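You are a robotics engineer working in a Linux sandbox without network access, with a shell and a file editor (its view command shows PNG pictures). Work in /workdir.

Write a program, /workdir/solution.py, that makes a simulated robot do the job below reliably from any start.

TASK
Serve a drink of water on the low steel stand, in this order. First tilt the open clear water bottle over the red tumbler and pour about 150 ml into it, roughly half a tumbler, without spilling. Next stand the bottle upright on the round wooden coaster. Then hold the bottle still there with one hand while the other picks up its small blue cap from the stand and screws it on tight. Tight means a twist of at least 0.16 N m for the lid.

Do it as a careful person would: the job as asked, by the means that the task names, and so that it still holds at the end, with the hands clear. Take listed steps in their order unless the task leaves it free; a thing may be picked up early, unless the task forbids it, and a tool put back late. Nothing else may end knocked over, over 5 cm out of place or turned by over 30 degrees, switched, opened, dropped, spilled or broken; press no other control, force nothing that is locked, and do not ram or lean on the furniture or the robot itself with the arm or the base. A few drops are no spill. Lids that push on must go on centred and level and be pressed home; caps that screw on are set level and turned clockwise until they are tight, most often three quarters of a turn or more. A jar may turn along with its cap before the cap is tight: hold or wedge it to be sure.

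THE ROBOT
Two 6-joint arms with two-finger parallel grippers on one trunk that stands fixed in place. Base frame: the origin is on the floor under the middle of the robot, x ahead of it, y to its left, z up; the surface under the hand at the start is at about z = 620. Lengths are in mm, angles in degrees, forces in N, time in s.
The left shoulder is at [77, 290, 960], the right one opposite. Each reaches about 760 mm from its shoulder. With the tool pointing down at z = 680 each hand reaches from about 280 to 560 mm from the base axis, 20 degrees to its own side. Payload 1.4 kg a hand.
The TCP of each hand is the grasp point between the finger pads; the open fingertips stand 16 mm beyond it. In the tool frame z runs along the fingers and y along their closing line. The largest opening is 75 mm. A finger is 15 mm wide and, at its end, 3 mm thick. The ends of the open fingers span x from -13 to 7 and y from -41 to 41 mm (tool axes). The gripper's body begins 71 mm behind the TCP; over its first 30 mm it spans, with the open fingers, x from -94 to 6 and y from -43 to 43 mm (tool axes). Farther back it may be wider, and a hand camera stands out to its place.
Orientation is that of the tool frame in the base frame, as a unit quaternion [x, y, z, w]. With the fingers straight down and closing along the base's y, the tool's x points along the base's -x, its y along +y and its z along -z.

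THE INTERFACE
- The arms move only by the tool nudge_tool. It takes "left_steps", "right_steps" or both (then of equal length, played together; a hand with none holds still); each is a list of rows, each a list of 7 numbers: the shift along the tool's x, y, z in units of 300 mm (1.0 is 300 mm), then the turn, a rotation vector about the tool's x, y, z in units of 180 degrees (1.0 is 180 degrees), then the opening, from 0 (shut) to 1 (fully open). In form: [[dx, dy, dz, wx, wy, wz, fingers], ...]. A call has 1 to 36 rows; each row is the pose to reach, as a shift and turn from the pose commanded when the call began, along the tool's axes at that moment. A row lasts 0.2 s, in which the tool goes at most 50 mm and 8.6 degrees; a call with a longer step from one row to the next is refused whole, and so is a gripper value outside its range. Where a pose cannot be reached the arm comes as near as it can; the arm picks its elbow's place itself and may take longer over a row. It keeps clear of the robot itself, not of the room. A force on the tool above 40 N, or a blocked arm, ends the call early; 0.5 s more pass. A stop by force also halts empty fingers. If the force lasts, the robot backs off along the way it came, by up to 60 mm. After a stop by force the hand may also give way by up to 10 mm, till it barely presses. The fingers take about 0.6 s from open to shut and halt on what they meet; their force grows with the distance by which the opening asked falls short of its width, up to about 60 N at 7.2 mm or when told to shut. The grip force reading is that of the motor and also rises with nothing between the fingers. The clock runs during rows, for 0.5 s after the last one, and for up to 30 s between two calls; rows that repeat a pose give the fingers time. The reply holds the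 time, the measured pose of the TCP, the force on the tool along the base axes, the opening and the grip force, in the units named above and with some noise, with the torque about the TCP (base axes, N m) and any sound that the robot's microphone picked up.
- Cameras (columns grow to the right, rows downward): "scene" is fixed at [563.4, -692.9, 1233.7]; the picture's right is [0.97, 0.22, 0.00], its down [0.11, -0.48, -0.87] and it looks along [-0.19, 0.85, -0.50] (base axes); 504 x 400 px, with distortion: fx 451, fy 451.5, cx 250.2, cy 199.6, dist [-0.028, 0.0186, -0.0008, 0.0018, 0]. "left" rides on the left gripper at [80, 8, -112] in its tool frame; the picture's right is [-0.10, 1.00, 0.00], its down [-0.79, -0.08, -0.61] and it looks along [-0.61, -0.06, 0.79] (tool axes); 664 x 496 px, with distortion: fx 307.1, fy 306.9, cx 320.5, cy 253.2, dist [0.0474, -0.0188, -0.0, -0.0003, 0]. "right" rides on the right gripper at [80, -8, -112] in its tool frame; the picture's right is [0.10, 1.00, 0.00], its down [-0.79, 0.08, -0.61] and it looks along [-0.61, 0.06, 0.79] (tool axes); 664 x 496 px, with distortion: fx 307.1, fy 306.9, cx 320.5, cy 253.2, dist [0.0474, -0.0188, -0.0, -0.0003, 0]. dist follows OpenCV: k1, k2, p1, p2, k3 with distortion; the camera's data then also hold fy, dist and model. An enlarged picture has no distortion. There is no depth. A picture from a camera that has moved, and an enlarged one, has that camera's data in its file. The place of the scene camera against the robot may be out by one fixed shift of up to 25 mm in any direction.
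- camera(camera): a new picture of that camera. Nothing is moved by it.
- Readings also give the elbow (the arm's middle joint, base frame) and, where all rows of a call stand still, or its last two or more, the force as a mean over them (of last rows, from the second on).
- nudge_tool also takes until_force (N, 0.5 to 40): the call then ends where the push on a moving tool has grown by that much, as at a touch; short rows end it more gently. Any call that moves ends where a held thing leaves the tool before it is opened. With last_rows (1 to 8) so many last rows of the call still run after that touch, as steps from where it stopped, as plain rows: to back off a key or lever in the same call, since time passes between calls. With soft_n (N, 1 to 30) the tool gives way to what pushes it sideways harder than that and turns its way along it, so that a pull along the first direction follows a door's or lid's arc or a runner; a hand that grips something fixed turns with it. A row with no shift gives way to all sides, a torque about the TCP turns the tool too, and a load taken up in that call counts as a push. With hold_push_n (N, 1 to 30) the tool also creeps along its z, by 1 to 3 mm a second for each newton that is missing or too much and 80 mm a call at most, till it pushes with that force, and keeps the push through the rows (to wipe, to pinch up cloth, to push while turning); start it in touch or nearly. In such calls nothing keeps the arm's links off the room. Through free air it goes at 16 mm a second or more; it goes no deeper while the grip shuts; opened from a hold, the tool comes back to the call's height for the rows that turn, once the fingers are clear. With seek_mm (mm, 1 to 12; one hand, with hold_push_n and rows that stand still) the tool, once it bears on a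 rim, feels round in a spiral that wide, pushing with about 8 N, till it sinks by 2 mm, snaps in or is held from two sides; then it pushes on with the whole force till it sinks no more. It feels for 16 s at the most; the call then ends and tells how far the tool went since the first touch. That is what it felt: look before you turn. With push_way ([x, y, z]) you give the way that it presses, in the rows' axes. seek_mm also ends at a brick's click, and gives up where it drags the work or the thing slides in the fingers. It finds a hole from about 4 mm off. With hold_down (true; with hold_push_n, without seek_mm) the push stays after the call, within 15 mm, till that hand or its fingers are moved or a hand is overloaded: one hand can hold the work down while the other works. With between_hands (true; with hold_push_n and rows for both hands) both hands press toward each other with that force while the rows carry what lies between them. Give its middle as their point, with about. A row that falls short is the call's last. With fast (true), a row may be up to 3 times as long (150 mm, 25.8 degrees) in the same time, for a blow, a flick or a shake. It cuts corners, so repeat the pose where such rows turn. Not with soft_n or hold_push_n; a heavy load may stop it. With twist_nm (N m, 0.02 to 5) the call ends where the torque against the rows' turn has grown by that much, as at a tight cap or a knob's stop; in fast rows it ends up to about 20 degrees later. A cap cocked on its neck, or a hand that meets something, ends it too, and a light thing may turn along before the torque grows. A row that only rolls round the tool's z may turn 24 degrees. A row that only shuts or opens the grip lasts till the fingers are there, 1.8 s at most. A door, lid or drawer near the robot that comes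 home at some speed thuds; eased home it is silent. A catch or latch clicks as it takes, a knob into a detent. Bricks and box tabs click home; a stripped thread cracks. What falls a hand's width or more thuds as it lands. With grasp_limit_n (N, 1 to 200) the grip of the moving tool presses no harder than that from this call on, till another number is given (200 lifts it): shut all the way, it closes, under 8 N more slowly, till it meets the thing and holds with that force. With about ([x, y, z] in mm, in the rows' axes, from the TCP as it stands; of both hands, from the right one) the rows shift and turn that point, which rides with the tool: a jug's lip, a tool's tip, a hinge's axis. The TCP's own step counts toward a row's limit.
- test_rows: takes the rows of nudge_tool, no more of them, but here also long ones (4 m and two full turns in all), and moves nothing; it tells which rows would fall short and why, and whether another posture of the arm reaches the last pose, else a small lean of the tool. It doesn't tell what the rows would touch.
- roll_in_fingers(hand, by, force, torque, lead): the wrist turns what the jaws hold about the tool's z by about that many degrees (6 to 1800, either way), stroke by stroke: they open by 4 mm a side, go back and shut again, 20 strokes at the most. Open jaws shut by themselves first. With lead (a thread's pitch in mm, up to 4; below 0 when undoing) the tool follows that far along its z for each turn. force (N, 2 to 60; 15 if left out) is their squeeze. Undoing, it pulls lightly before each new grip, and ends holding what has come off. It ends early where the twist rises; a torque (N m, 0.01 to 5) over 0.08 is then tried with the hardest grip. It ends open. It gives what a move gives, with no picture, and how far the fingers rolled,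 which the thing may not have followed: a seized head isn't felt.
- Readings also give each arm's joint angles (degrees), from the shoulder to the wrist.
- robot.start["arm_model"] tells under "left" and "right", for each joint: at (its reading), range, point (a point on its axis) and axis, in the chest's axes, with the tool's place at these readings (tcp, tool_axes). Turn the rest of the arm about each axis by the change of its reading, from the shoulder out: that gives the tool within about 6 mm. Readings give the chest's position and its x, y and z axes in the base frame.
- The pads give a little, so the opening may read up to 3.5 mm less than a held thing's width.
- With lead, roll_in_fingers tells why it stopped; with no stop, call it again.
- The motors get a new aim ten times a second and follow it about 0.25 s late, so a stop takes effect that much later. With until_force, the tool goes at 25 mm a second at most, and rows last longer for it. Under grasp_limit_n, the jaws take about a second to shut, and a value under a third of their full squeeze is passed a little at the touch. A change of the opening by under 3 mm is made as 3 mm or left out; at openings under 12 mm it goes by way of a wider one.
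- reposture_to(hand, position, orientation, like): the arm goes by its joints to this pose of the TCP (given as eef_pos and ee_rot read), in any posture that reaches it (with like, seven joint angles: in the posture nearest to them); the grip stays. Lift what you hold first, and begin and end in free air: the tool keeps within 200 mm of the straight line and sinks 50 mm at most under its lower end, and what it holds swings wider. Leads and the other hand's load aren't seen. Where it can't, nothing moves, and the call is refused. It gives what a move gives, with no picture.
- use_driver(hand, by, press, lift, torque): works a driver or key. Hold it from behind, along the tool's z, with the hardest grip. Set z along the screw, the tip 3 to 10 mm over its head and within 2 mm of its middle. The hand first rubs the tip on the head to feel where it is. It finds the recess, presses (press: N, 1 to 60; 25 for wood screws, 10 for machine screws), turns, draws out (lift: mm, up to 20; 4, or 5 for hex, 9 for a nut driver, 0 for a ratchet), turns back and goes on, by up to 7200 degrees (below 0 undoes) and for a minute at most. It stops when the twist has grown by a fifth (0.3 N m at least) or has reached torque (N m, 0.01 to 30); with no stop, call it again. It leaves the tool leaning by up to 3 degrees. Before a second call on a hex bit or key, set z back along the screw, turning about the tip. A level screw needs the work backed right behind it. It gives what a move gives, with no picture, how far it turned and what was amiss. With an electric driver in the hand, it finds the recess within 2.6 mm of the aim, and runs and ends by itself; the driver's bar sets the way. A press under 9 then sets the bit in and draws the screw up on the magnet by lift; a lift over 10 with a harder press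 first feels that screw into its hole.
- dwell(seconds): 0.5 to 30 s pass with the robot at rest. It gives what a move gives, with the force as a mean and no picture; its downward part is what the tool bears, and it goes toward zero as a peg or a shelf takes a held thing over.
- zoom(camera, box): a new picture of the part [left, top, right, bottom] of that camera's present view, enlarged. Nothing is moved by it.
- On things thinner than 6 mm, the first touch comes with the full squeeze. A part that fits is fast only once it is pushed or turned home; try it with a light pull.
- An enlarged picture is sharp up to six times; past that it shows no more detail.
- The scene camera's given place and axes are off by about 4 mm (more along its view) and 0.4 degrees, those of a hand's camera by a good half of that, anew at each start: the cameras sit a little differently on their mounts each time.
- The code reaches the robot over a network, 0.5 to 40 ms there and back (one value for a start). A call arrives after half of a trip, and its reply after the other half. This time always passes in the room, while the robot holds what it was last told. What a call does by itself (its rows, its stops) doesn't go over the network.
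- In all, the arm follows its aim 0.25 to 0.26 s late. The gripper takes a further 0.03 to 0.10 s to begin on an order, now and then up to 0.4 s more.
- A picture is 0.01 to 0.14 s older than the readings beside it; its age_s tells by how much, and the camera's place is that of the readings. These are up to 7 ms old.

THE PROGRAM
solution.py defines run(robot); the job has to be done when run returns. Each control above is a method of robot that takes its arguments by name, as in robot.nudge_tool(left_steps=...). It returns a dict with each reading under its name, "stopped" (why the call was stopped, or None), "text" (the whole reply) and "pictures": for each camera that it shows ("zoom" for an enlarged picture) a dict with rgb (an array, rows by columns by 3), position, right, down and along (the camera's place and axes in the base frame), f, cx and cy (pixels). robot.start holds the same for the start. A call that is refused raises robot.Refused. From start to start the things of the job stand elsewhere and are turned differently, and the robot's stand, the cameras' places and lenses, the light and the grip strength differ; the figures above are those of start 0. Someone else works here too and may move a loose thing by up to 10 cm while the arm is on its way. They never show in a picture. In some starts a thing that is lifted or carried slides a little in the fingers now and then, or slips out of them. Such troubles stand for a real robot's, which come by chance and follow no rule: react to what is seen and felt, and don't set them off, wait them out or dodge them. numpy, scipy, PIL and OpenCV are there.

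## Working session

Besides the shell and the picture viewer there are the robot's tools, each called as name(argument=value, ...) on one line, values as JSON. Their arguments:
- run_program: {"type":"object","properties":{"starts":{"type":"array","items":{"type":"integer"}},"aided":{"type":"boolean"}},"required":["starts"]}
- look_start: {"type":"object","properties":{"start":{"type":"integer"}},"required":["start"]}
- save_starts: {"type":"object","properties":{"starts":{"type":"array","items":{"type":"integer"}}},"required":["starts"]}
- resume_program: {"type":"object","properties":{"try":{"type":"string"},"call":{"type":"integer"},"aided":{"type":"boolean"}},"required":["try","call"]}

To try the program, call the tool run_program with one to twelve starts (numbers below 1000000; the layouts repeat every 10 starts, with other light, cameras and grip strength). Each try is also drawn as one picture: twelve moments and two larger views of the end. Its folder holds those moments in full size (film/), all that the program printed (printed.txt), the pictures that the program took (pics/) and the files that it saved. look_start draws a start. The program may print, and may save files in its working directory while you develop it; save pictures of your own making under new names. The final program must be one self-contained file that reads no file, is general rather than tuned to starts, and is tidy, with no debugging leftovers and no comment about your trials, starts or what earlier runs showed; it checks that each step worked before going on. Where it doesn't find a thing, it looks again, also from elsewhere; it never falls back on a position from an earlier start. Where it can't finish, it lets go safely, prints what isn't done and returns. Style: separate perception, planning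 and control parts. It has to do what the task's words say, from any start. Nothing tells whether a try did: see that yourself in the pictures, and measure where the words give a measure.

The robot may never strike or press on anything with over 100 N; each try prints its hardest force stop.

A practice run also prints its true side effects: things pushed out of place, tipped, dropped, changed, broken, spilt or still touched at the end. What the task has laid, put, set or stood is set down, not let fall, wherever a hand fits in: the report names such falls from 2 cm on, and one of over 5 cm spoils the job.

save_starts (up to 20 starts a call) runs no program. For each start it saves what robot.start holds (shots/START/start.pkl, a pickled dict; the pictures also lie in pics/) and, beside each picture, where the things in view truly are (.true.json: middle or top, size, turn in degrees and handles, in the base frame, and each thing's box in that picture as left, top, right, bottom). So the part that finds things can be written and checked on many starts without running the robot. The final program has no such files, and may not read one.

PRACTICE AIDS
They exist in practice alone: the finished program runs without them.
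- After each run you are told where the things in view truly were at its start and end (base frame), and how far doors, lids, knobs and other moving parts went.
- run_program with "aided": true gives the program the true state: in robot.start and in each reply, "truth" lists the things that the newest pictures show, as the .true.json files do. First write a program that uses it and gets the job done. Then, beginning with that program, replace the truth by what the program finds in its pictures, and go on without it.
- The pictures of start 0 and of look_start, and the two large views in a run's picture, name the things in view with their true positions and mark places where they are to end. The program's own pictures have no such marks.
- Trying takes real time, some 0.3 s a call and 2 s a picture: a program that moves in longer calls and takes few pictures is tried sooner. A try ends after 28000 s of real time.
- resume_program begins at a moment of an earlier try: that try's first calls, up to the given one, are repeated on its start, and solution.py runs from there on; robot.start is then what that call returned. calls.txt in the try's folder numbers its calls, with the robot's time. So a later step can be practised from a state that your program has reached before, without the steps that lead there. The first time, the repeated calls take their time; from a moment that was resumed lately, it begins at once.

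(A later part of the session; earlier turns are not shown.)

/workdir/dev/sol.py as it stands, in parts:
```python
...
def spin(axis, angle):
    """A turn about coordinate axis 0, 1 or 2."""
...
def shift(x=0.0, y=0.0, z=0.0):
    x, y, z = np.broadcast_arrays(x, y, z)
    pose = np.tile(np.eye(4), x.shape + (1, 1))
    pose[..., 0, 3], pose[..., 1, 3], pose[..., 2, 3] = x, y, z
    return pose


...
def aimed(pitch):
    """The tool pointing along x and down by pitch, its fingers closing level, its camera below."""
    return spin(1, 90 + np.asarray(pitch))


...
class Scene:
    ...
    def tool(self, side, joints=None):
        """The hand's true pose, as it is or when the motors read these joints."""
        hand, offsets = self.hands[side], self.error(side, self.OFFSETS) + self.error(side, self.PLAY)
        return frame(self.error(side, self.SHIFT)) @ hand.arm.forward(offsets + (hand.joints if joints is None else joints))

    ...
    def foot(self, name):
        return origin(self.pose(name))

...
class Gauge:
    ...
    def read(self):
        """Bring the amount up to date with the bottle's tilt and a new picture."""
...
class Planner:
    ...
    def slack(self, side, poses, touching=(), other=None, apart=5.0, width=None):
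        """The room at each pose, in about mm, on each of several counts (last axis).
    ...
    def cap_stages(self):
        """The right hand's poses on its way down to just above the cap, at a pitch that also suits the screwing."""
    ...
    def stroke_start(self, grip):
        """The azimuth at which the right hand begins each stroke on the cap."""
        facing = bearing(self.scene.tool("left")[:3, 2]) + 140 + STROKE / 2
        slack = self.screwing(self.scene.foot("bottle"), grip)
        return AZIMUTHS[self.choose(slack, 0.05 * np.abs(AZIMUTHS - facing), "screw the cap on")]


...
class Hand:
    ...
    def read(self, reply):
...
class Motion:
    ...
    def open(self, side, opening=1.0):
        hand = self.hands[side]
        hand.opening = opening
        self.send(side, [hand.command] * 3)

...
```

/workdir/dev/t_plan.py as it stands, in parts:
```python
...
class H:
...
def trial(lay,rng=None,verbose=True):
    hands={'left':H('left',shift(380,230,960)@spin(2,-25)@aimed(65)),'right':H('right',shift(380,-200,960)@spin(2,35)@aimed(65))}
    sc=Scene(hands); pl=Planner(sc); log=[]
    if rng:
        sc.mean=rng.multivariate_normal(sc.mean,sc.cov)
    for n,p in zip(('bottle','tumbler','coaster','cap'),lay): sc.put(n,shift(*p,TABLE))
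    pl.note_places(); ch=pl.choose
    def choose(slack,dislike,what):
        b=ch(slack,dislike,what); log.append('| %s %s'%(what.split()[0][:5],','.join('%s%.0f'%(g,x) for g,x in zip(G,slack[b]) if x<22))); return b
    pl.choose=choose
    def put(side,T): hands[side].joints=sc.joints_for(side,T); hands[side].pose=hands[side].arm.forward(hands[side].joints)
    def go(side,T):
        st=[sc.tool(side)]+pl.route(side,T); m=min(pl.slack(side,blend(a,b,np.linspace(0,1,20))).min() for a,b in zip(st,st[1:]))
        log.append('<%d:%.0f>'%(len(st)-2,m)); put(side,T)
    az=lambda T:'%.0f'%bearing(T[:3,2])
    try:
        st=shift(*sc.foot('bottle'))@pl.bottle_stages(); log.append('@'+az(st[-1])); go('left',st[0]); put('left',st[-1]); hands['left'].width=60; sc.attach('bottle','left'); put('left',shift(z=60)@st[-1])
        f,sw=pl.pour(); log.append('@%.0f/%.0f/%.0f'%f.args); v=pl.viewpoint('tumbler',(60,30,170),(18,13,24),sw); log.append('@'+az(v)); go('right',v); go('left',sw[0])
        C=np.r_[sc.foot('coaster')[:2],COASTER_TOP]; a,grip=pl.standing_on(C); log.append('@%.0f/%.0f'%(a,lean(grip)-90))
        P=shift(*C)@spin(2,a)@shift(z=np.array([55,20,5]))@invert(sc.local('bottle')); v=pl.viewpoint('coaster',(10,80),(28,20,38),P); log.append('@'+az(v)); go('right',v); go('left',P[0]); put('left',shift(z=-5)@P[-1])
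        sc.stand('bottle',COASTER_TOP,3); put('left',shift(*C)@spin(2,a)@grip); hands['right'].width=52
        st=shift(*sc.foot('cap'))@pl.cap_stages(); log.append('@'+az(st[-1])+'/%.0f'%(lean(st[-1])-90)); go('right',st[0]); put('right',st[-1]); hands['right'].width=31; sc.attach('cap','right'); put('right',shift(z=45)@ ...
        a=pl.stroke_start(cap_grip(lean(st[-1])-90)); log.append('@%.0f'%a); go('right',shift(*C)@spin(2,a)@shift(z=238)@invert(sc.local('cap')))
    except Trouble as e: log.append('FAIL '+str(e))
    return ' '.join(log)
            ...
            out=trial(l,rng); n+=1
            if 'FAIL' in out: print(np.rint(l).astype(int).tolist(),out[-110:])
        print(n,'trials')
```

```bash
cd /workdir; cat src/e_control.py src/c_gauge.py; cat dev/hook.py dev/build.py dev/ed.py
```

```text
# ======================================================================================
# Control
# ======================================================================================

class Hand:
    """One arm's readings, and what has to be added to a joint target so that the soft joints reach it."""

    STIFFNESS = np.array([80.0, 80, 80, 10, 10, 10])    # N m to the radian

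    def __init__(self, side, reply):
        self.side, self.arm = side, Arm(side)
        self.read(reply)
        self.command = self.joints
        self.bias = np.zeros(6)
        self.opening = 1.0
        self.lift, self.lift_at = 0.0, np.zeros(3)      # an upward force to exert at a point of the tool

    def read(self, reply):
        joints = np.array(reply[f"{self.side}_joint angles"], float)[[0, 1, 3, 4, 5, 6]]
        slopes = self.arm.jacobian(joints)[:3]
        off = np.array(reply[f"{self.side}_eef_pos"]) - origin(self.arm.forward(joints))
        self.joints = joints + slopes.T @ np.linalg.solve(slopes @ slopes.T + 4 * np.eye(3), off)
        self.pose = self.arm.forward(self.joints)
        self.width = reply[f"{self.side}_grip_width"]
        self.twist = reply[f"{self.side}_torque"][2]

    def friction(self, joints):
        """By how much each joint stops short of its command; the shoulder's grows with the reach."""
        elbow, _, centre, _ = (length(origin(link)[:2] - self.arm.base[:2]) for link in self.arm.links(joints))
        return np.array([0.2, np.clip(0.09 + 0.001 * (elbow + centre), 0.2, 0.75), 0.28, 0.2, 0.2, 0.2])

    def sag(self, joints):
        if not self.lift:
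            return np.zeros(6)
        slopes, force = self.arm.jacobian(joints), np.array([0, 0, self.lift])
        moment = np.cross(self.arm.forward(joints)[:3, :3] @ self.lift_at, force)
        return np.degrees((np.degrees(slopes[:3].T @ force) + slopes[3:].T @ moment) / 1000 / self.STIFFNESS)

    def commands_for(self, path):
        """Commands that lead the joints along a path, and how far the last one leads against friction."""
        band = self.friction(self.joints)
        lead = np.clip(self.command - self.joints - self.bias - self.sag(self.joints), -band, band)
        commands, previous = [], self.joints
        for joints in path:
            band = self.friction(joints)
            lead, previous = np.clip(lead + 4 * (joints - previous), -band, band), joints
            commands.append(joints + self.bias + lead + self.sag(joints))
        return commands, lead

    def learn(self, start, lead):
        """Update the bias from where a move in free air came to rest."""
        lag, band = self.command - self.joints - self.sag(self.joints), self.friction(self.joints)
        slid = (np.abs(self.joints - start) > 0.15) & (np.abs(lead) > 0.9 * band)
        self.bias = np.where(slid, self.bias + 0.6 * (lag - lead - self.bias),
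                             np.clip(self.bias, lag - 1.1 * band, lag + 1.1 * band)).clip(-3, 3)


class Motion:
    """Moves the hands to true poses."""

    ROWS, ROW_MM, ROW_DEGREES = 36, 45.0, 7.5

    def __init__(self, robot, scene, planner):
        self.robot, self.scene, self.planner, self.hands = robot, scene, planner, scene.hands

    def call(self, control, **arguments):
        reply = control(**arguments)
        for hand in self.hands.values():
            hand.read(reply)
        return reply

    def wait(self, seconds):
        self.call(self.robot.dwell, seconds=seconds)

    def send(self, side, commands, **options):
        """Play joint commands as rows, with more rows put in where a step is too long."""
        hand, steps = self.hands[side], []
        for start, end in zip([hand.command, *commands], commands):
            a, b = hand.arm.forward([start, end])
            count = 1 + int(max(length(origin(b) - origin(a)) / self.ROW_MM, length(turn_between(a, b)) / self.ROW_DEGREES))
            steps += list(np.linspace(start, end, count + 1)[1:])
        for batch in np.array_split(steps, -(-len(steps) // self.ROWS)):
            poses = invert(hand.arm.forward(hand.command)) @ hand.arm.forward(batch)
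            turns = Rotation.from_matrix(poses[:, :3, :3]).as_rotvec(degrees=True)
            rows = np.column_stack([origin(poses) / 300, turns / 180, np.full(len(batch), hand.opening)])
            reply = self.call(self.robot.nudge_tool, **{f"{side}_steps": rows.tolist()}, **options)
            hand.command = batch[-1]
            if reply["stopped"]:
                hand.command = hand.joints
                raise Trouble(f"the {side} arm was stopped: {reply['stopped']}")

    def follow(self, side, poses, in_contact=False):
        """Lead the hand through these poses, or as near to them as its joints allow."""
        hand, start = self.hands[side], self.hands[side].joints
        path = hand.arm.within_limits(self.scene.joints_for(side, np.array(poses)))
        if not close(self.scene.tool(side, path[-1]), poses[-1], 10, 4):
            raise Trouble(f"a pose is out of the {side} arm's reach")
        commands, lead = hand.commands_for(path)
        self.send(side, commands)
        if in_contact:
            return
        if np.abs(hand.joints - path[-1]).max() > 4:
            note("NOFOLLOW", start, path[-1], hand.command, hand.joints, hand.bias, hand.arm.margin(path).min())
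            self.planner.blocked[side].append(path[-1])
            self.resynchronise(side)
            raise Trouble(f"the {side} arm did not follow")
        hand.learn(start, lead)

    def resynchronise(self, side):
        """Give the arm an absolute command to stay where it is."""
        hand = self.hands[side]
        hand.command, hand.bias = hand.joints + hand.sag(hand.joints), np.zeros(6)
        pose = hand.arm.forward(hand.command)
        with suppress(self.robot.Refused):
            self.call(self.robot.reposture_to, hand=side, position=origin(pose).tolist(),
                      orientation=Rotation.from_matrix(pose[:3, :3]).as_quat().tolist(),
                      like=np.insert(hand.command, 2, 0).tolist())

    def line(self, side, goal, step=25.0, turn=5.0, about=np.eye(4), in_contact=False):
        """A straight move of the tool, or of a frame that rides with it, at up to step mm and turn degrees a row."""
        start = self.scene.tool(side) @ about
        rows = max(length(origin(goal) - origin(start)) / step, length(turn_between(start, goal)) / turn)
        self.follow(side, blend(start, goal, eased(max(1, int(1.5 * rows + 0.6)))) @ invert(about), in_contact)

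    def settle(self, side, goal, within=1.5, tries=3, about=np.eye(4), **pace):
        for _ in range(tries):
            self.line(side, goal, about=about, **pace)
            if close(self.scene.tool(side) @ about, goal, within, 1):
                break

    def travel(self, side, goal):
        """Go to a pose round whatever is in the way."""
        step = 20 if self.scene.carried(side) == "bottle" else 35
        for pose in self.planner.route(side, goal):
            self.line(side, pose, step)

    def bear(self, side, lift, pose=None):
        """Change the upward force that a hand exerts, by degrees, while it aims at one pose."""
        hand = self.hands[side]
        pose = self.scene.tool(side) if pose is None else pose
        for hand.lift in np.linspace(hand.lift, lift, 2 + int(abs(lift - hand.lift) / 3))[1:]:
            self.follow(side, [pose], in_contact=True)

    def open(self, side, opening=1.0):
        hand = self.hands[side]
        hand.opening = opening
        self.send(side, [hand.command] * 3)

    def shut(self, side, force):
        hand = self.hands[side]
        hand.opening = 0.0
        self.send(side, [hand.command] * 6, grasp_limit_n=force)


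def kept_in_bottle(tilt):
    """The millilitres that stay below the bottle's lip at this tilt."""
    heights = np.arange(2.5, BOTTLE_HEIGHT)
    radii = np.interp(heights, (135, 190), (31.5, 11.0))
    surface = np.clip(((BOTTLE_HEIGHT - heights) / np.tan(np.radians(np.asarray(tilt)[..., None])) - 9) / radii, -1, 1)
    return (radii ** 2 * (np.pi - np.arccos(surface) + surface * np.sqrt(1 - surface ** 2))).sum(-1) / 1000


def tilt_that_keeps(millilitres):
    tilts = np.arange(100.0, 40.0, -0.5)
    return float(np.interp(millilitres, kept_in_bottle(tilts), tilts))


class Gauge:
    """Follows the water in the tumbler through its wall.

    The rising surface is the lens that looks like no earlier picture. Its near and far edges are weighed
    against what the bottle's tilt should have added. Below zero, an amount is what is lacking for a flow.
    """

    HEIGHTS = np.arange(4.0, 104.0, 0.5)
    AMOUNTS = np.arange(-250.0, 260.0)
    FLOOR = 6.5
    RUNS_OUT = 0.45     # the share of the water above the bottle's lip that runs out from one reading to the next

    def __init__(self, eyes, side):
        self.eyes, self.side = eyes, side
        self.belief = (self.AMOUNTS < 0) * np.exp(self.AMOUNTS / 60)
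        self.in_bottle, self.to_come = kept_in_bottle(50.0), 0.0
        self.box = self.pose = self.pixels = self.walls = None

    @classmethod
    def inner_radius(cls, height):
        return np.interp(height, (cls.FLOOR, TUMBLER_HEIGHT), (26.5, 33.6))

    @classmethod
    def volume(cls, level):
        """Millilitres in the tumbler up to this height over the stand."""
        low, high = cls.inner_radius(cls.FLOOR), cls.inner_radius(level)
        return np.pi / 3 * (level - cls.FLOOR) * (low * low + low * high + high * high) / 1000

    @property
    def amount(self):
        return max(0.0, self.AMOUNTS[np.searchsorted(np.cumsum(self.belief), self.belief.sum() / 2)])

    def begin(self):
        """Take the first picture from a place where the camera then stays."""
        scene, heights = self.eyes.scene, self.HEIGHTS[:, None]
        self.box = self.eyes.box_round(self.side, scene.pose("tumbler"), 57, 70)
        view = self.eyes.picture(self.side, self.box)
        self.pose = scene.in_view(view, "tumbler")
        angles = bearing(origin(invert(self.pose))) + np.linspace(-50, 50, 96)
        self.pixels = [view.project(self.pose, circle(self.inner_radius(heights), heights, angles + behind))
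                       for behind in (0, 180)]
        self.walls = [self.unroll(view)]

    def unroll(self, view):
        """The fine detail of the near and the far wall, by height and angle."""
        red = np.log(np.nan_to_num([view.sample(view.image, pixels)[..., 0] for pixels in self.pixels]) + 8)
        return gaussian_filter(red, (0, 0.8, 2)) - gaussian_filter(red, (0, 4, 2))

    def expect(self, tilt):
        """Allow for what the bottle has given since the last reading."""
        above_lip = max(0.0, self.in_bottle - kept_in_bottle(tilt))
        more = self.RUNS_OUT * above_lip
        self.in_bottle, self.to_come = self.in_bottle - more, above_lip - more
        moved = np.interp(self.AMOUNTS - more, self.AMOUNTS, self.belief, left=0)
        self.belief = 0.95 * gaussian_filter(moved, 2 + 0.3 * more) + 0.05 * gaussian_filter(moved, 20)

    def edges(self, view):
        """For each amount, how clearly the picture shows a surface at its level."""
        def mean(stir, low, high):
            return np.mean([np.interp(self.HEIGHTS + up, self.HEIGHTS, stir, left=0) for up in np.linspace(low, high, 9)], 0)

        walls = self.unroll(view)
        novelty = np.min([gaussian_filter(np.abs(walls - earlier), (0, 1, 4)) for earlier in self.walls], 0)
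        self.walls.append(walls)
        near, far = np.median(np.log((1 + novelty / (np.median(novelty) + 1e-6)) / 2), -1)
        edges = mean(near, -2.5, 2) - mean(near, -7.5, -4) + mean(far, -2, 2) - mean(far, 4, 7.5)
        return np.interp(self.AMOUNTS, self.volume(self.HEIGHTS), edges)

    def read(self):
        """Bring the amount up to date with the bottle's tilt and a new picture."""
        view = self.eyes.picture(self.side, self.box)
        if match(view, self.pose, SHAPES["tumbler"][:1], 5)[0] < 0.4:
            raise Trouble("the tumbler is not where it was")
        self.expect(lean(self.eyes.scene.pose("bottle")))
        self.belief = self.belief * np.exp(4 * (self.AMOUNTS > 0) * (self.edges(view) - 0.4))
        self.belief /= self.belief.sum()


# ---- development hook ----
import traceback
np.set_printoptions(precision=1,suppress=True,linewidth=200)
_LOG=open('log.txt','w'); _J={}
def _f(x):
    if isinstance(x,(float,np.floating)): return '%.2f'%x
    if isinstance(x,list): return '['+' '.join(map(_f,x))+']'
    return str(x)
def note(*a): print('%5.0f'%_J.get('t',0),*map(_f,a),file=_LOG,flush=True)
_NM={'water bottle':'bottle','tumbler':'tumbler','coaster':'coaster','lid':'cap'}
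def _truth(r):
    for t in r.get('truth',[]):
        n=_NM.get(t['name'])
        if n:
            ref=_J.setdefault('ref',{}).setdefault(n,t['centre'])
            if n not in _J['job'].scene.holder and length(np.subtract(ref,t['centre']))>1.5: note('MOVED',n,np.subtract(t['centre'],ref),'tilt',t['tilt']); _J['ref'][n]=t['centre']
            if n in _J['job'].scene.holder: _J['ref'][n]=t['centre']
            _J['truth'][n]=t
class _Spy:
    def __init__(s,r): s._r=r; s.start=r.start; s.Refused=r.Refused; _J['n']=0; _J['truth']={}
    def __getattr__(s,k):
        f=getattr(s._r,k)
        def g(**kw):
            r=f(**kw); _J['n']+=1; _J['t']=r.get('time_s',_J.get('t',0)); _truth(r)
            if r.get('stopped'): note('STOP',k,r['stopped'],'|',r['text'][:300].replace('\n',' '))
            elif k!='camera' and k!='zoom' and ('sound' in r['text'] or 'short' in r['text']): note('TEXT',[l for l in r['text'].split('\n') if 'sound' in l or 'short' in l])
            return r
        return g
def _wrap(cls,name,after):
    f=getattr(cls,name)
    def g(self,*a,**k):
        r=f(self,*a,**k); after(self,r,*a,**k); return r
    setattr(cls,name,g)
_H={'bottle':106.5,'tumbler':57.5,'coaster':2.2,'cap':6.3}
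def _state(sc,names):
    out=[]
    for n in THINGS:
        if n in names and n in sc.anchor:
            c=transform(sc.pose(n),[(0,0,_H[n])])[0]; t=_J['truth'].get(n)
            out.append(n[:3]+(str(np.rint(c-t['centre']).astype(int)) if t else str(np.rint(c).astype(int)))+('%s/%.0f'%(t['tilt'] if t else '',lean(sc.pose(n))) if n in sc.holder else ''))
    return ' '.join(out)
import pickle
def _snap(sc): return dict(mean=sc.mean.copy(),cov=sc.cov.copy(),anchor=dict(sc.anchor),holder=dict(sc.holder),joints={k:h.joints for k,h in sc.hands.items()},last=dict(sc.last_joints))
_lk=Eyes.look
def _look(self,side,*a,**k):
    sc=self.scene; snap=_snap(sc); _J['pics']=[]; r=_lk(self,side,*a,**k); bad=any(n not in r for n in k.get('closely',()) if n not in sc.holder)
    for n in r:
        t=_J['truth'].get(n)
        if t: bad|=length(transform(sc.pose(n),[(0,0,_H[n])])[0]-t['centre'])>9 or abs(lean(sc.pose(n))-t['tilt'])>3
    note('  look#%d'%_J['n'],side[0],_state(sc,r),'miss:'+','.join(n[:3] for n in k.get('names',THINGS) if n not in r),sc.error(side,sc.OFFSETS)[3:],sc.error(side,sc.PLAY)[3:5],'BAD' if bad else '')
    _dump('look',side=side,a=a,k=k,pics=[dict(p,rgb=cv2.imencode('.png',p['rgb'])[1]) for p in _J['pics']],truth=dict(_J['truth']),**snap)
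    return r
Eyes.look=_look
_wrap(Eyes,'look_at_neck',lambda s,r,*a,**k: note('   at neck#%d'%_J['n'],_state(s.scene,['bottle','cap'])) if r else note('  NECK MISSED'))
_G='top rim rack arm coa tum bot cap trunk jt'.split()
_wrap(Planner,'choose',lambda s,b,slack,d,what: note('plan',what,[int(x) for x in b],','.join('%s%.0f'%(g,x) for g,x in zip(_G,slack[b]) if x<20)))
_wrap(Motion,'shut',lambda s,w,side,f: note('shut',side,s.hands[side].width))
import pickle
def _dump(tag,**d):
    pickle.dump(d,open('%s_%03d.pkl'%(tag,_J['n']),'wb'))
def _lite(v): return dict(side=v.side,rgb=v.rgb,focal=v.focal,centre=v.centre,distortion=v.distortion,mount=v.mount)
_vi=View.__init__
def _vinit(s,p,side,t): _vi(s,p,side,t); s.rgb=p['rgb']; _J['view']=s; _J.setdefault('pics',[]).append(p)
View.__init__=_vinit
_fn=Eyes.fit_neck
def _fit_neck(s,view,seated):
    d=dict(view=_lite(view),seated=seated,truth=dict(_J['truth']),**_snap(s.scene))
    r=_fn(s,view,seated); _dump('neck',ok=r,**d); return r
Eyes.fit_neck=_fit_neck
_wrap(Gauge,'unroll',lambda s,r,v: _dump('wall',view=_lite(_J['view']),pose=s.eyes.scene.in_view(_J['view'],'tumbler'),tilt=lean(s.eyes.scene.pose('bottle')),t=_J['t'],truth=dict(_J['truth'])))
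def run(robot):
    try: _J['job']=Job(_Spy(robot)); _J['job'].run(); note('END')
    except Exception as e: note(traceback.format_exc()); print('FAILED',repr(e))
import glob,sys
s=''.join(open(f).read() for f in sorted(glob.glob('/workdir/src/[a-z]_*.py'))).rstrip()+'\n'
open('/workdir/dev/sol.py','w').write(s)
if len(sys.argv)>1:
    if sys.argv[1]!='clean': s+='\n'+open('/workdir/dev/'+sys.argv[1]+'.py').read()
    open('/workdir/solution.py','w').write(s)
def sub(f,a,b):
    f='/workdir/src/'+dict(a='a_base',b='b_perception',c='c_gauge',d='d_planning',e='e_control',f='f_job')[f]+'.py'
    s=open(f).read(); assert s.count(a)==1,(f,s.count(a),a); open(f,'w').write(s.replace(a,b))
def between(f,a,z,b):
    f='/workdir/src/'+dict(a='a_base',b='b_perception',c='c_gauge',d='d_planning',e='e_control',f='f_job')[f]+'.py'
    s=open(f).read(); assert s.count(a)==1,(f,s.count(a),a); i=s.index(a); j=s.index(z,i) if z else len(s); open(f,'w').write(s[:i]+b+s[j:])
```

```bash
cd /workdir; sed -n 1,260p src/b_perception.py
```

```text
# ======================================================================================
# Perception
# ======================================================================================

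# Every thing is round, and is known by coloured parts made of circles (radius, height). A part's outline
# is its whole "hull", the hull's "wall" without the top, the near half of a "ring", its two "sides", the near
# "lower" or "upper" edge of a band, or a "far" rim. Its colour shows at each of the insets (mm inside the
# outline) and not at the outset, and drops across the outline by at least contrast.
Part = namedtuple("Part", "kind colour circles insets outset contrast")
CAP = [(15.75, 0.3), (15.5, 11.2), (14.5, 12.8)]
RING = [(15.2, 196.2), (15.3, 199.9)]
SHAPES = {
    "tumbler": [Part("lower", "red", [(27.8, -0.5)], [3.0], 3.0, 0.1),
                Part("far", "red", [(35.4, TUMBLER_HEIGHT)], [3.0], 3.0, 0.1),
                Part("sides", "red", [(26.6, 12.0), (32.6, 105.0)], [4.0], 4.0, 0.06)],
    "coaster": [Part("hull", "wood", [(47.6, 0.0), (47.7, 4.5)], [7.0], 7.0, 0.06)],
    "cap": [Part("hull", "blue", CAP, [2.4], 2.5, 0.08)],
    "bottle": [Part("ring", "blue", RING, [1.2], 2.5, 0.05),
               Part("lower", "blue", [(32.3, 62.2)], [1.2], 2.5, 0.05),
               Part("upper", "blue", [(32.2, 111.1)], [1.2], 2.5, 0.05)],
}
# From close by, where only a thin gap parts the cap from the ring on the bottle's neck.
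AT_NECK = {"cap": [Part("wall", "blue", CAP, [1.3], 0.8, 0.06)],
           "bottle": [Part("ring", "blue", RING, [1.3], 0.8, 0.05)]}
# The stronger and the weaker channel of a colour, and the contrasts at which it begins and is sure.
COLOURS = {"blue": (2, 1, 0.035, 0.125), "red": (0, 1, 0.08, 0.23), "wood": (1, 2, 0.06, 0.14)}
# Enlarged pictures that show a thing well: the height on its axis and half the size of each.
CLOSE_UPS = {"tumbler": [(57, 75)], "coaster": [(2, 55)], "cap": [(6, 25)], "bottle": [(85, 45), (200, 25)]}

Offset = namedtuple("Offset", "nearer aside up")


class View:
    """A picture from a hand's camera."""

    BORDER = 220

    def __init__(self, picture, side, tool_reading):
        self.side = side
        self.image = cv2.GaussianBlur(picture["rgb"].astype(np.float32), (0, 0), 0.6)
        self.size = np.array(self.image.shape[1::-1])
        self.focal = np.array([picture["f"], picture.get("fy", picture["f"])], float)
        self.centre = np.array([picture["cx"], picture["cy"]]) - 0.5
        self.distortion = picture.get("dist", np.zeros(5))
        axes = Rotation.from_matrix(np.transpose([picture["right"], picture["down"], picture["along"]]))
        self.mount = invert(tool_reading) @ frame(picture["position"], axes.as_rotvec(degrees=True))
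        self.contrast, self.likeness = {}, {}
        for colour, (strong, weak, _, _) in COLOURS.items():
            a, b = self.image[..., strong], self.image[..., weak]
            self.contrast[colour] = (a - b) / (a + b + 16)
        for colour, (_, _, begins, sure) in COLOURS.items():
            self.rate(colour, begins, sure)

    def rate(self, colour, begins, sure):
        """Give each pixel a likeness to the colour, from 0 to 1 between these two contrasts."""
        level = self.contrast[colour] - (colour == "red") * np.maximum(self.contrast["wood"], 0)
        level = level - np.median(level[::8, ::8]).clip(-0.08, 0.08)
        self.likeness[colour] = np.pad(np.interp(level, (begins, sure), (0, 1)).astype(np.float32), self.BORDER)

    def project(self, pose, points):
        """Pixels of points of a thing that has this pose in the camera's frame."""
        x, y, z = np.moveaxis(transform(pose, points), -1, 0)
        x, y = x / np.maximum(z, 1), y / np.maximum(z, 1)
        r2 = np.minimum(x * x + y * y, 3)
        k1, k2, p1, p2, k3 = self.distortion
        gain = 1 + r2 * (k1 + r2 * (k2 + r2 * k3))
        return self.centre + self.focal * np.stack([x * gain + 2 * p1 * x * y + p2 * (r2 + 2 * x * x),
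                                                    y * gain + 2 * p2 * x * y + p1 * (r2 + 2 * y * y)], -1)

    def scale(self, pose, height):
        """Pixels to the mm at this height on a thing's axis."""
        return self.focal[0] / max(50, transform(pose, [(0, 0, height)])[0, 2])

    def shows(self, pose, part, spare=0):
        """Whether a part is in the picture, and not seen from too far below."""
        middle = np.array([(0, 0, np.mean(part.circles, 0)[1])])
        pixel, to_eye = self.project(pose, middle)[0], unit(origin(invert(pose)) - middle[0])
        inside = np.all((pixel > -spare) & (pixel < self.size + spare))
        return inside and transform(pose, middle)[0, 2] > 50 and to_eye[2] > -0.62

    @staticmethod
    def sample(layer, pixels):
        """A layer's values at a table of pixels; NaN outside the picture."""
        pixels = pixels.astype(np.float32)
        return cv2.remap(layer, pixels[..., 0], pixels[..., 1], cv2.INTER_LINEAR,
                         borderMode=cv2.BORDER_CONSTANT, borderValue=[np.nan] * 4)


def outline(view, pose, part, count):
    """Points on a part's outline: in the thing's frame, as pixels, and their outward normals."""
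    eye = origin(invert(pose))
    radius, height = part.circles[0]
    near_half = np.degrees(np.arccos(min(1, radius / length(eye[:2]))))
    if part.kind in ("hull", "wall", "ring"):
        corners = np.vstack([circle(r, z, bearing(eye) + np.arange(0, 360, 5)) for r, z in part.circles])
        flat = view.project(pose, corners)
        hull = cv2.convexHull(flat.astype(np.float32), returnPoints=False)[:, 0]
        hull = np.append(hull, hull[0])
        way = np.append(0, np.cumsum(length(np.diff(flat[hull], axis=0)) + 1e-9))
        at = (np.arange(count) + 0.5) / count * way[-1]
        points = np.stack([np.interp(at, way, corners[hull, k]) for k in range(3)], -1)
        onward = corners[hull[np.searchsorted(way, at)]]
        outside = 2 * points - corners.mean(0)
        if part.kind != "hull":
            kept = points[:, :2] @ unit(eye[:2]) > -7 if part.kind == "ring" else points[:, 2] < part.circles[1][1]
            points, onward, outside = points[kept], onward[kept], outside[kept]
    elif part.kind == "sides":
        radii, heights = np.linspace(*part.circles, count // 4).T
        points = np.vstack([circle(radii, heights, bearing(eye) + k * near_half) for k in (-1, 1)])
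        onward, outside = points * (1.002, 1.002, 1) + (0, 0, 1), points * (1.1, 1.1, 1)
    else:
        middle, half = (180, 80) if part.kind == "far" else (0, 0.93 * near_half)
        angles = bearing(eye) + middle + np.linspace(-half, half, count // 2)
        points, onward = circle(radius, height, angles), circle(radius, height, angles + 0.5)
        outside = points + (0, 0, -1 if part.kind == "lower" else 1)
    pixels = view.project(pose, points)
    normals = unit((view.project(pose, onward) - pixels)[:, ::-1] * (1, -1))
    return points, pixels, normals * np.sign((normals * (view.project(pose, outside) - pixels)).sum(1))[:, None]


def match(view, pose, parts, reach):
    """Slide the outline of a thing's parts over the picture, up to about reach mm.

    Gives a score up to 1 and, for each part found, a point of the thing and the pixel it lies at.
    """
    scale = view.scale(pose, parts[-1].circles[0][1])
    window = int(np.clip(reach * scale, 10, 100))
    side = 2 * window + 1
    responses, middles = [], []
    for part in parts:
        points, pixels, normals = outline(view, pose, part, 32)
        part_scale = view.scale(pose, part.circles[0][1])
        steps = np.append(2 + part.outset * part_scale, -np.multiply(part.insets, part_scale))
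        likeness = view.likeness[part.colour]
        corners = np.rint(pixels[:, None] + steps[:, None] * normals[:, None]).astype(int) + view.BORDER - window
        usable = np.all((corners >= 0) & (corners < np.array(likeness.shape[::-1]) - side), axis=(1, 2))
        response = np.zeros((side, side), np.float32)
        for probes in corners[usable]:
            outside, *inside = (likeness[y:y + side, x:x + side] for x, y in probes)
            response += (1 - outside) * reduce(np.multiply, inside)
        responses.append(response / max(len(points), 1))
        middles.append(points.mean(0))
    play = int(np.ceil(7 * scale)) if len(parts) > 1 else 0
    kernel = np.ones((2 * play + 1, 2 * play + 1), np.uint8)
    total = np.mean([cv2.dilate(response, kernel) + 0.1 * response for response in responses], 0) / 1.1
    best = np.array(cv2.minMaxLoc(total)[3])
    low, high = np.maximum(best - play, 0), best + play + 1
    marks = []
    for response, middle in zip(responses, middles):
        _, peak, _, where = cv2.minMaxLoc(response[low[1]:high[1], low[0]:high[0]])
        if peak > 0.2:
            marks.append((middle, view.project(pose, [middle])[0] + low + where - window))
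    return (float(total.max()) if marks else 0.0), marks


def find_edges(view, pose, part, reach):
    """Where the part's colour ends, within reach pixels of its outline.

    Gives the points that have such an edge, its pixels and normals, and their share of the outline.
    """
    points, pixels, normals = outline(view, pose, part, 48)
    steps = np.arange(-reach - 2, reach + 2.01, 0.5)
    rays = pixels[:, None] + steps[:, None] * normals[:, None]
    along = (normals[:, ::-1] * (-1, 1))[:, None]
    profile = np.mean([view.sample(view.contrast[part.colour], rays + k * along) for k in (-1, 0, 1)], 0)
    wide = np.nan_to_num(profile[:, :-6] - profile[:, 6:])
    fine = np.nan_to_num(profile[:, 2:-4] - profile[:, 4:-2])
    steps, rows = steps[3:-3], np.arange(len(points))
    best = np.argmax((fine * np.exp(-0.5 * (steps / (1.2 * reach)) ** 2))[:, 1:-1], 1) + 1
    before, peak, after = (fine[rows, best + k] for k in (-1, 0, 1))
    offset = steps[best] + 0.5 * np.clip(0.5 * (before - after) / np.minimum(before - 2 * peak + after, -1e-6), -1, 1)
    sharp = (np.maximum(wide[rows, best], 2 * peak) > part.contrast) & (peak >= before) & (peak >= after)
    return points[sharp], (pixels + offset[:, None] * normals)[sharp], normals[sharp], sharp.mean()


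class Scene:
    """One Gaussian estimate of where the things are and of how far each arm is off its readings.

    An arm's share of it is the lasting offsets of its joints, their play, a shift of the whole arm, and a
    shift and a turn of its camera. A thing's is a shift and a lean from its anchor, which is a pose in the
    base frame or, while the thing is carried, in the frame of the hand that holds it.
    """

    OFFSETS, PLAY, SHIFT, CAMERA = np.split(np.arange(21), (6, 12, 15))
    ARM = np.concatenate([(0.5, 0.6, 0.6, 3.0, 2.5, 3.5), (0.15, 0.15, 0.15, 0.4, 0.3, 0.3),
                          (3.5, 3.5, 3.5), (2.2, 2.2, 2.2, 0.25, 0.25, 0.25)])
    TRUE_AT = np.array([0.0, 45, 90, 45, 90, 0])    # the posture at which the shift makes up for the wrist's offsets
    STANDING = np.array([40.0, 40.0, 0.2, 0.1, 0.1])
    IN_FINGERS = np.array([2.0, 2.0, 4.0, 2.5, 2.5])

    def __init__(self, hands):
        self.hands = hands
        spreads = {side: np.diag(self.ARM) for side in SIDES} | {name: np.diag(self.STANDING) for name in THINGS}
        for side, hand in hands.items():
            spreads[side][self.SHIFT, 3:6] = -hand.arm.jacobian(self.TRUE_AT)[:3, 3:] * self.ARM[3:6]
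        self.cov = block_diag(*(spread @ spread.T for spread in spreads.values()))
        self.mean = np.zeros(len(self.cov))
        ends = np.cumsum([len(spread) for spread in spreads.values()])
        self.slot = dict(zip(spreads, np.split(np.arange(ends[-1]), ends)))
        self.anchor, self.holder = {}, {}
        self.last_joints = {side: hand.joints for side, hand in hands.items()}

    def error(self, side, part):
        return self.mean[..., self.slot[side][part]]

    def tool(self, side, joints=None):
        """The hand's true pose, as it is or when the motors read these joints."""
        hand, offsets = self.hands[side], self.error(side, self.OFFSETS) + self.error(side, self.PLAY)
        return frame(self.error(side, self.SHIFT)) @ hand.arm.forward(offsets + (hand.joints if joints is None else joints))

    def joints_for(self, side, poses):
        """What the motors read when the hand truly has these poses."""
        joints = self.hands[side].arm.inverse(frame(-self.error(side, self.SHIFT)) @ poses)
        return joints - self.error(side, self.OFFSETS) - self.error(side, self.PLAY)

    def local(self, name):
        """A thing's pose in the hand that carries it, or else in the base frame."""
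        x, y, z, roll, pitch = np.moveaxis(self.mean[..., self.slot[name]], -1, 0)
        return self.anchor[name] @ shift(x, y, z) @ spin(0, roll) @ spin(1, pitch)

    def pose(self, name):
        return self.tool(self.holder[name]) @ self.local(name) if name in self.holder else self.local(name)

    def foot(self, name):
        return origin(self.pose(name))

    def camera(self, view):
        return self.tool(view.side) @ view.mount @ frame(*np.split(self.error(view.side, self.CAMERA), 2, -1))

    def in_view(self, view, name):
        return invert(self.camera(view)) @ self.pose(name)

    def standing(self):
        return [name for name in self.anchor if name not in self.holder]

    def carried(self, side):
        return next((name for name, holder in self.holder.items() if holder == side), None)

    def put(self, name, anchor, spread=STANDING, holder=None):
        """Begin a thing's estimate anew."""
        slot = self.slot[name]
        self.anchor[name] = anchor
        self.holder.pop(name, None)
        if holder:
            self.holder[name] = holder
        self.mean[slot] = self.cov[slot, :] = self.cov[:, slot] = 0
        self.loosen(name, spread)

    def save(self):
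        return self.mean.copy(), self.cov.copy(), dict(self.anchor)

    def restore(self, saved):
        self.mean, self.cov, self.anchor = saved

    def attach(self, name, side):
        """From now on the thing rides in this hand, its x axis the way the hand came."""
        tool = self.tool(side)
        upright = shift(*self.foot(name)) @ spin(2, bearing(tool[:3, 2]))
        self.put(name, invert(tool) @ upright, self.IN_FINGERS, side)
```

```bash
cd /workdir; sed -n 260,510p src/b_perception.py
```

```text
    def stand(self, name, height, doubt):
        """From now on the thing stands at this height, within about doubt mm of where it is."""
        self.put(name, shift(*self.foot(name)[:2], height), (doubt, doubt, *self.STANDING[2:]))

    @contextmanager
    def without(self, name):
        """For planning what comes after this thing has been taken or put away."""
        anchor, holder = self.anchor, self.holder
        self.anchor, self.holder = ({key: value for key, value in table.items() if key != name}
                                    for table in (anchor, holder))
        try:
            yield
        finally:
            self.anchor, self.holder = anchor, holder

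    def loosen(self, name, spread):
        self.cov[self.slot[name], self.slot[name]] += np.square(spread)

    def allow_for_motion(self):
        """The farther an arm has moved, the less is known of the play in its joints."""
        for side, hand in self.hands.items():
            kept, slot = 0.95 * np.exp(-length(hand.joints - self.last_joints[side]) / 30), self.slot[side][self.PLAY]
            self.last_joints[side] = hand.joints
            self.mean[slot] *= kept
            self.cov[slot, :] *= kept
            self.cov[:, slot] *= kept
            self.cov[slot, slot] += (1 - kept ** 2) * self.ARM[self.PLAY] ** 2

    def linearise(self, view, name, misfit):
        """The value of a misfit, which is a function of a thing's pose in a view, and its derivatives."""
        nudged = copy(self)
        nudged.mean = self.mean + 0.01 * np.eye(len(self.mean) + 1, len(self.mean), -1)
        values = misfit(nudged.in_view(view, name))
        return values[0], (values[1:] - values[0]).T / 0.01

    def surprise(self, view, name, misfit):
        """By how many standard deviations a sighting is off what is expected."""
        value, slopes = self.linearise(view, name, misfit)
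        return np.sqrt(value @ np.linalg.solve(slopes @ self.cov @ slopes.T + np.eye(len(value)), value))

    def fuse(self, view, name, misfit, prior=None, robust=False, alone=False):
        """Fit the estimate, or the thing's share alone, to a sighting, from a prior (mean and covariance)."""
        mean, cov = prior or (self.mean, self.cov)
        known, free = np.linalg.inv(cov), np.isin(range(len(mean)), self.slot[name]) | (not alone)
        for _ in range(3):
            value, slopes = self.linearise(view, name, misfit)
            weighted = (free * slopes).T * (0.3 / (1 + value ** 2) if robust else 1)
            self.cov = np.linalg.inv(known + weighted @ (free * slopes))
            self.mean = self.mean - self.cov @ (weighted @ value + known @ (self.mean - mean))


class Eyes:
    """Takes pictures with the hands' cameras and keeps the scene up to date."""

    PLAUSIBLE = 0.2     # the score that confirms a thing where it is expected
    CONVINCING = {"tumbler": 0.6, "coaster": 0.75, "cap": 0.8, "bottle": 0.5}   # and anywhere else
    PLACES = shift(*grid(np.arange(330, 850, 55), np.arange(-350, 450, 55), [TABLE]))

    def __init__(self, robot, scene):
        self.robot, self.scene = robot, scene
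        self.wide = {}

    def picture(self, side, box=None):
        """A new picture, of the whole view or enlarged from this box in it."""
        reply = self.robot.zoom(camera=side, box=box) if box else self.robot.camera(camera=side)
        view = View(reply["pictures"]["zoom" if box else side], side, self.scene.hands[side].pose)
        if not box:
            self.wide[side] = view
        return view

    def box_round(self, side, place, height, half):
        """The box round a point on the axis of a place, if it is in view and small enough to be worth enlarging."""
        view = self.wide[side]
        pose = invert(self.scene.camera(view)) @ place
        pixel = view.project(pose, [(0, 0, height)])[0]
        extent = view.size / view.size[1] * max(half * view.scale(pose, height), view.size[1] / 12)
        if extent[1] > 0.4 * view.size[1] or np.any((pixel < 0) | (pixel > view.size)):
            return None
        pixel = np.clip(pixel, extent, view.size - extent)
        return [int(edge) for edge in (*(pixel - extent), *(pixel + extent))]

    def close_up(self, side, place, height, half):
        box = self.box_round(side, place, height, half)
        return box and self.picture(side, box)

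    def look(self, side, closely=(), names=THINGS, anywhere=()):
        """Look once for these things, for some closely or all over the stand; gives the names of those seen."""
        scene = self.scene
        scene.allow_for_motion()
        if scene.carried(side) in names:
            scene.loosen(scene.carried(side), scene.IN_FINGERS)
        view = self.picture(side)
        return {name for name in names if self.locate(view, name, name in closely, name in anywhere)}

    def look_at_neck(self, seated=False):
        """Fit the cap and the ring on the bottle's neck in an enlarged picture from the right; None if it fails."""
        scene = self.scene
        view, before = self.close_up("right", scene.pose("cap"), -10, 42), scene.save()
        if view and self.fit_neck(view, seated):
            return self.cap_offset(origin(scene.camera(view)))
        scene.restore(before)
        return None

    def fit_neck(self, view, seated):
        """The cap is told from the ring, which is of the same blue, by its thickness.

        A seated cap hides the ring's ends, so the ring is then taken to be as far away as the cap.
        """
        def fit(name, likeness):
            view.likeness["blue"] = likeness
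            score, marks = match(view, scene.in_view(view, name), AT_NECK[name], 17)
            if score > 0.6:
                scene.fuse(view, name, self.mark_misfit(view, name, marks, 0.3), alone=True)
                self.refine([view], name, AT_NECK, (2, 2, 1.2, 0.7), alone=True)
            return score > 0.6

        scene = self.scene
        view.rate("blue", *np.percentile(view.contrast["blue"], 97) * np.array([0.3, 0.6]))
        blue, thick = view.likeness["blue"], int(6.5 * view.scale(scene.in_view(view, "cap"), 0)) | 1
        cap = cv2.morphologyEx(blue, cv2.MORPH_OPEN, cv2.getStructuringElement(cv2.MORPH_ELLIPSE, (thick, thick)))
        scene.put("cap", scene.local("cap"), (4, 3, 3, 1, 1), scene.holder.get("cap"))
        if not fit("cap", cap):
            return False
        foot = np.append(scene.foot("cap" if seated else "bottle")[:2], scene.foot("bottle")[2])
        facing = shift(*foot) @ spin(2, bearing(origin(scene.camera(view)) - foot))
        scene.put("bottle", facing, (0.1 if seated else 4, 4, 3, 0.1, 0.1))
        return fit("bottle", blue - cap)

    def cap_offset(self, eye):
        """The cap's near edge against the mouth's. Aside and up are as they appear, and so free of depth errors."""
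        cap, foot = self.scene.pose("cap"), self.scene.foot("bottle")
        edge = transform(cap, [circle(*CAP[0], bearing(transform(invert(cap), [eye])[0]))])[0]
        mouth = shift(*foot) @ spin(2, bearing(eye - foot)) @ shift(CAP[0][0], 0, MOUTH)
        eye, edge = transform(invert(mouth), [eye, edge])
        return Offset(edge[0], *(eye + (edge - eye) * eye[0] / (eye[0] - edge[0]))[1:])

    def locate(self, view, name, closely, anywhere):
        """Fit a thing where it is expected or, failing that, wherever it is found."""
        scene = self.scene
        for find, least in ((self.confirm, 0.15), (partial(self.search, anywhere=anywhere), 0.3)):
            before = scene.save()
            views = find(view, name)
            if views and closely:
                views += filter(None, [self.close_up(view.side, scene.pose(name), *aim) for aim in CLOSE_UPS[name]])
            if views and self.refine(views, name) >= least:
                if name not in scene.holder:
                    doubt = 0.3 + 0.005 * length(origin(scene.in_view(view, name)))
                    scene.loosen(name, (doubt, doubt, 0, 0, 0))
                return True
            scene.restore(before)
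        return False

    def mark_misfit(self, view, name, marks, within=2.5):
        points, pixels = map(np.array, zip(*marks))
        noise = 1 + within * view.scale(self.scene.in_view(view, name), points[0, 2])
        return lambda poses: (view.project(poses, points) - pixels).reshape(len(poses), -1) / noise

    def confirm(self, view, name):
        """Find a thing near where it is thought to be; gives the pictures that show it."""
        scene = self.scene
        if name not in scene.anchor:
            return []
        pose = scene.in_view(view, name)
        parts = [part for part in SHAPES[name] if view.shows(pose, part)]
        score, marks = match(view, pose, parts, 40) if parts else (0, [])
        if score < self.PLAUSIBLE or score < 0.6 and self.seen_nearby(view, name)[0] > score + 0.2:
            return []
        misfit = self.mark_misfit(view, name, marks)
        if scene.surprise(view, name, misfit) > 4:
            if scene.carried(view.side) != name or score < 0.35:
                return []
            scene.loosen(name, 4 * scene.IN_FINGERS)
        scene.fuse(view, name, misfit)
        return [view]

    def search(self, view, name, anywhere):
        """Find a standing thing round its old place, or anywhere on the stand."""
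        scene = self.scene
        score, place, marks = self.best_place(view, name, self.PLACES) if anywhere else self.seen_nearby(view, name)
        if name == "bottle" and anywhere and score > self.PLAUSIBLE:
            view = self.close_up(view.side, place, 120, 140) or view
            score, place, marks = self.best_place(view, name, self.PLACES)
        if score < self.CONVINCING[name]:
            return []
        scene.put(name, place)
        scene.fuse(view, name, self.mark_misfit(view, name, marks))
        return [view]

    def seen_nearby(self, view, name):
        """The best match within a push of a standing thing's old place, if it is more than convincing."""
        if name in self.scene.standing():
            foot = self.scene.foot(name)
            places = shift(*foot) @ shift(*grid(*2 * [np.arange(-110, 111, 44)]))
            score, place, marks = self.best_place(view, name, places, lambda at: length(origin(at) - foot) < 125)
            if score > self.CONVINCING[name] + 0.1:
                return score, place, marks
        return 0.0, None, None

    def best_place(self, view, name, places, allowed=lambda place: True):
        to_camera = invert(self.scene.camera(view))
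        places = [place for place in places if view.shows(to_camera @ place, SHAPES[name][-1], 30)]
        rough = sorted((self.slide(view, name, place) for place in places), key=lambda found: -found[0])
        better = [self.slide(view, name, place) for score, place, _ in rough[:8] if score > self.PLAUSIBLE]
        better = [found for found in better if allowed(found[1]) and not self.behind_bottle(view, name, found[1])]
        return max(better, key=lambda found: found[0], default=(0.0, None, None))

    def slide(self, view, name, place):
        """Match a thing round a place on the stand; gives the score, the better place and the marks."""
        to_camera = invert(self.scene.camera(view))
        score, marks = match(view, to_camera @ place, SHAPES[name], 35)
        if marks:
            points, pixels = map(np.array, zip(*marks))
            here, ahead, aside = view.project(to_camera @ shift([0, 1, 0], [0, 0, 1]) @ place, points).reshape(3, -1)
            step = np.linalg.lstsq(np.transpose([ahead - here, aside - here]), pixels.ravel() - here, rcond=None)[0]
            place = shift(*np.clip(step, -80, 80)) @ place
        return score, place, marks

    def behind_bottle(self, view, name, place):
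        """Whether what looks like the cap at this place may be the blue of the bottle."""
        if name != "cap" or "bottle" not in self.scene.anchor:
            return False
        eye = origin(self.scene.camera(view))
        axis = transform(self.scene.pose("bottle"), circle(0, np.linspace(50, 205, 12), 0))
        return length(np.cross(axis - eye, unit(origin(place) - eye))).min() < 38

    def refine(self, views, name, shapes=SHAPES, reaches=(12, 6, 2.5, 1.2), alone=False):
        """Fit a thing's outline to the edges in these pictures; gives the share of it that fitted."""
        scene = self.scene
        prior = scene.mean.copy(), scene.cov

        def misfit(poses):
            return np.hstack([((view.project(poses, points) - pixels) * normals).sum(-1)
                              for view, points, pixels, normals in edges])

        for reach in reaches:
            pose, edges, shares = scene.in_view(views[0], name), [], []
            for view, part in product(views, shapes[name]):
                if view.shows(pose, part, 20):
                    pixel_reach = max(1.5, reach * max(0.7, view.scale(pose, part.circles[0][1])))
                    points, pixels, normals, share = find_edges(view, pose, part, pixel_reach)
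                    shares.append(share)
                    if len(points) >= 5:
                        edges.append((view, points, pixels, normals / max(0.5, 0.25 * pixel_reach)))
            if not edges:
                return 0.0
            scene.fuse(views[0], name, misfit, prior, robust=True, alone=alone)
        return np.mean(shares)
```

```bash
cd /workdir/dev; python3 - <<'E'
s=open('t_plan.py').read()
s=s.replace("""        b=ch(slack,dislike,what); log""","""        if slack.min(-1).max()<0:
            f=slack.reshape(-1,slack.shape[-1]); b=f.min(-1).argmax(); log.append('[best %s %s]'%([int(x) for x in np.unravel_index(b,slack.shape[:-1])],','.join('%s%.0f'%(g,x) for g,x in zip(G,f[b]) if x<8)))
        b=ch(slack,dislike,what); log""")
s=s.replace("""        st=shift(*sc.foot('cap'))@pl.cap_stages(); log""","""        try: st=pl.cap_stages(); away=False
        except Trouble:
            put('left',shift(380,230,960)@spin(2,-25)@aimed(62)); log.append('AWAY'); st=pl.cap_stages(); away=True
        st=shift(*sc.foot('cap'))@st; log""")
s=s.replace("""        a=pl.stroke_start(""","""        if away: put('left',shift(*C)@spin(2,a)@grip); log.append('back%.0f'%pl.slack('left',sc.tool('left')[None],['bottle']).min())
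        a=pl.stroke_start(""")
s=s.replace("if 'FAIL' in out: print(np.rint(l).astype(int).tolist(),out[-110:])","if 'FAIL' in out or 'AWAY' in out: print(np.rint(l).astype(int).tolist(),out[out.index('[best'):] if '[best' in out else out[-110:])")
open('t_plan.py','w').write(s)
E
python3 build.py; (python3 t_plan.py 1 120 15 > /tmp/p1.txt &  python3 t_plan.py 2 120 15 > /tmp/p2.txt; wait); cut -c1-220 /tmp/p1.txt /tmp/p2.txt
```

```text
[[558, 218], [461, 175], [510, -9], [682, -21]] [best [23, 5] top3,arm5,bot6,jt-9] AWAY [best [23, 5] top3,bot6,jt-9] FAIL there is no room to pick up the cap
[[453, 196], [678, 67], [389, -91], [686, -38]] [best [13, 0] tum-13,jt-31] AWAY [best [13, 0] tum-13,jt-31] FAIL there is no room to pick up the cap
[[543, 273], [740, 59], [595, -81], [590, -234]] [best [800] jt-32] FAIL there is no room to pour
[[602, 316], [533, 222], [464, -126], [605, 0]] [best [30, 2] arm-10,bot-7] AWAY | pick  @-7/45 <2:46> back-45 | screw  @105 FAIL the right hand has no free way
[[625, 151], [758, 37], [394, 42], [554, -143]] [best [915] jt-10] FAIL there is no room to pour
[[524, 195], [761, 75], [407, 89], [660, -224]] [best [34] jt-34] FAIL there is no room to pour
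[[690, 75], [538, 98], [575, -116], [494, -8]] [best [27, 5] top3,rim-7,arm-28] AWAY | pick  @68/50 <1:39> back-44 | screw arm16 @82 FAIL the right hand has no free way
[[616, 234], [724, 106], [586, 99], [563, -64]] [best [19] jt-32] FAIL there is no room to screw the cap on
[[611, 316], [494, 230], [621, 100], [625, -218]] [best [23] jt-31] FAIL there is no room to screw the cap on
[[455, 75], [715, 209], [404, -57], [700, -41]] [best [7, 3] jt-29] AWAY [best [7, 3] jt-29] FAIL there is no room to pick up the cap
[[700, 195], [538, 45], [590, -95], [447, -90]] [best [30, 5] top3,rim-0,arm-16] AWAY | pick  @82/50 <0:43> back-39 | screw arm18 @60 <2:-39>
[[597, 317], [428, 233], [547, -76], [652, -26]] [best [27, 4] arm-20,coa6,bot-18,jt-4] AWAY [best [19, 5] top3,bot-8,jt2] FAIL there is no room to pick up the cap
[[604, 296], [517, 170], [574, 23], [427, 3]] [best [30, 5] top3,rim-4,arm-2] AWAY | pick  @90/50 <0:62> back-34 | screw arm18,jt21 @68 <2:-34>
[[423, 202], [697, 211], [597, 127], [488, -36]] [best [19] arm3,jt-29] FAIL there is no room to screw the cap on
[[487, 143], [431, 52], [619, 148], [681, -39]] [best [37, 2] jt-31] AWAY [best [37, 2] jt-31] FAIL there is no room to pick up the cap
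120 trials
[[415, 188], [713, 62], [573, 154], [435, -129]] [best [22] arm-2,jt-30] FAIL there is no room to screw the cap on
[[693, 121], [500, 173], [621, -95], [538, -21]] [best [23, 5] top3,rim-12,arm-18] AWAY | pick  @38/45 <1:30> back-43 | screw arm15 @52 FAIL the right hand has no free way
[[608, 207], [446, 168], [614, 80], [704, -49]] [best [29] arm-21,jt-15] FAIL there is no room to screw the cap on
[[657, 236], [468, 129], [599, 122], [538, -175]] [best [19] arm-29,jt-35] FAIL there is no room to screw the cap on
[[617, 265], [416, 235], [625, -73], [524, -2]] [best [38, 5] top3,arm-37,coa-4,bot-36,jt-31] AWAY | pick  @30/50 <1:39> back-67 | screw arm18 @52 FAIL the right hand has no free way
[[395, 175], [436, 28], [594, 145], [602, -59]] [best [21] arm-3,jt-33] FAIL there is no room to screw the cap on
[[611, 241], [518, 34], [484, -90], [676, 7]] [best [24, 5] top3,arm-14,coa3,bot-28,jt-12] AWAY [best [24, 5] top3,coa3,bot-28,jt-12] FAIL there is no room to pick up the cap
[[586, 267], [753, 58], [524, 56], [630, -77]] [best [34] jt-29] FAIL there is no room to pour
[[383, 112], [650, 139], [535, -100], [583, -6]] [best [33, 5] top3,arm-28,bot-25,jt-28] AWAY | pick coa19 @-7/50 <2:29> back-63 | screw arm22 @90 FAIL the right hand has no free way
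[[545, 174], [661, 100], [570, -70], [456, 9]] [best [21, 0] rim-20,arm-18] AWAY | pick  @82/50 <1:38> back-48 | screw arm16 @82 <1:-48>
[[523, 240], [761, 121], [590, 134], [483, -191]] [best [20] arm5,jt-31] FAIL there is no room to screw the cap on
[[657, 263], [433, 148], [591, -38], [693, -90]] [best [20, 2] arm-7,bot-18,jt-30] AWAY [best [20, 2] bot-18,jt-30] FAIL there is no room to pick up the cap
[[570, 309], [726, 211], [623, 129], [598, -231]] [best [19] arm-26,jt-29] FAIL there is no room to screw the cap on
[[607, 259], [461, 97], [534, -122], [526, 11]] [best [15, 1] arm-23,tum-16] AWAY | pick  @38/60 <1:31> back-40 | screw  @-15 FAIL the right hand has no free way
120 trials
```

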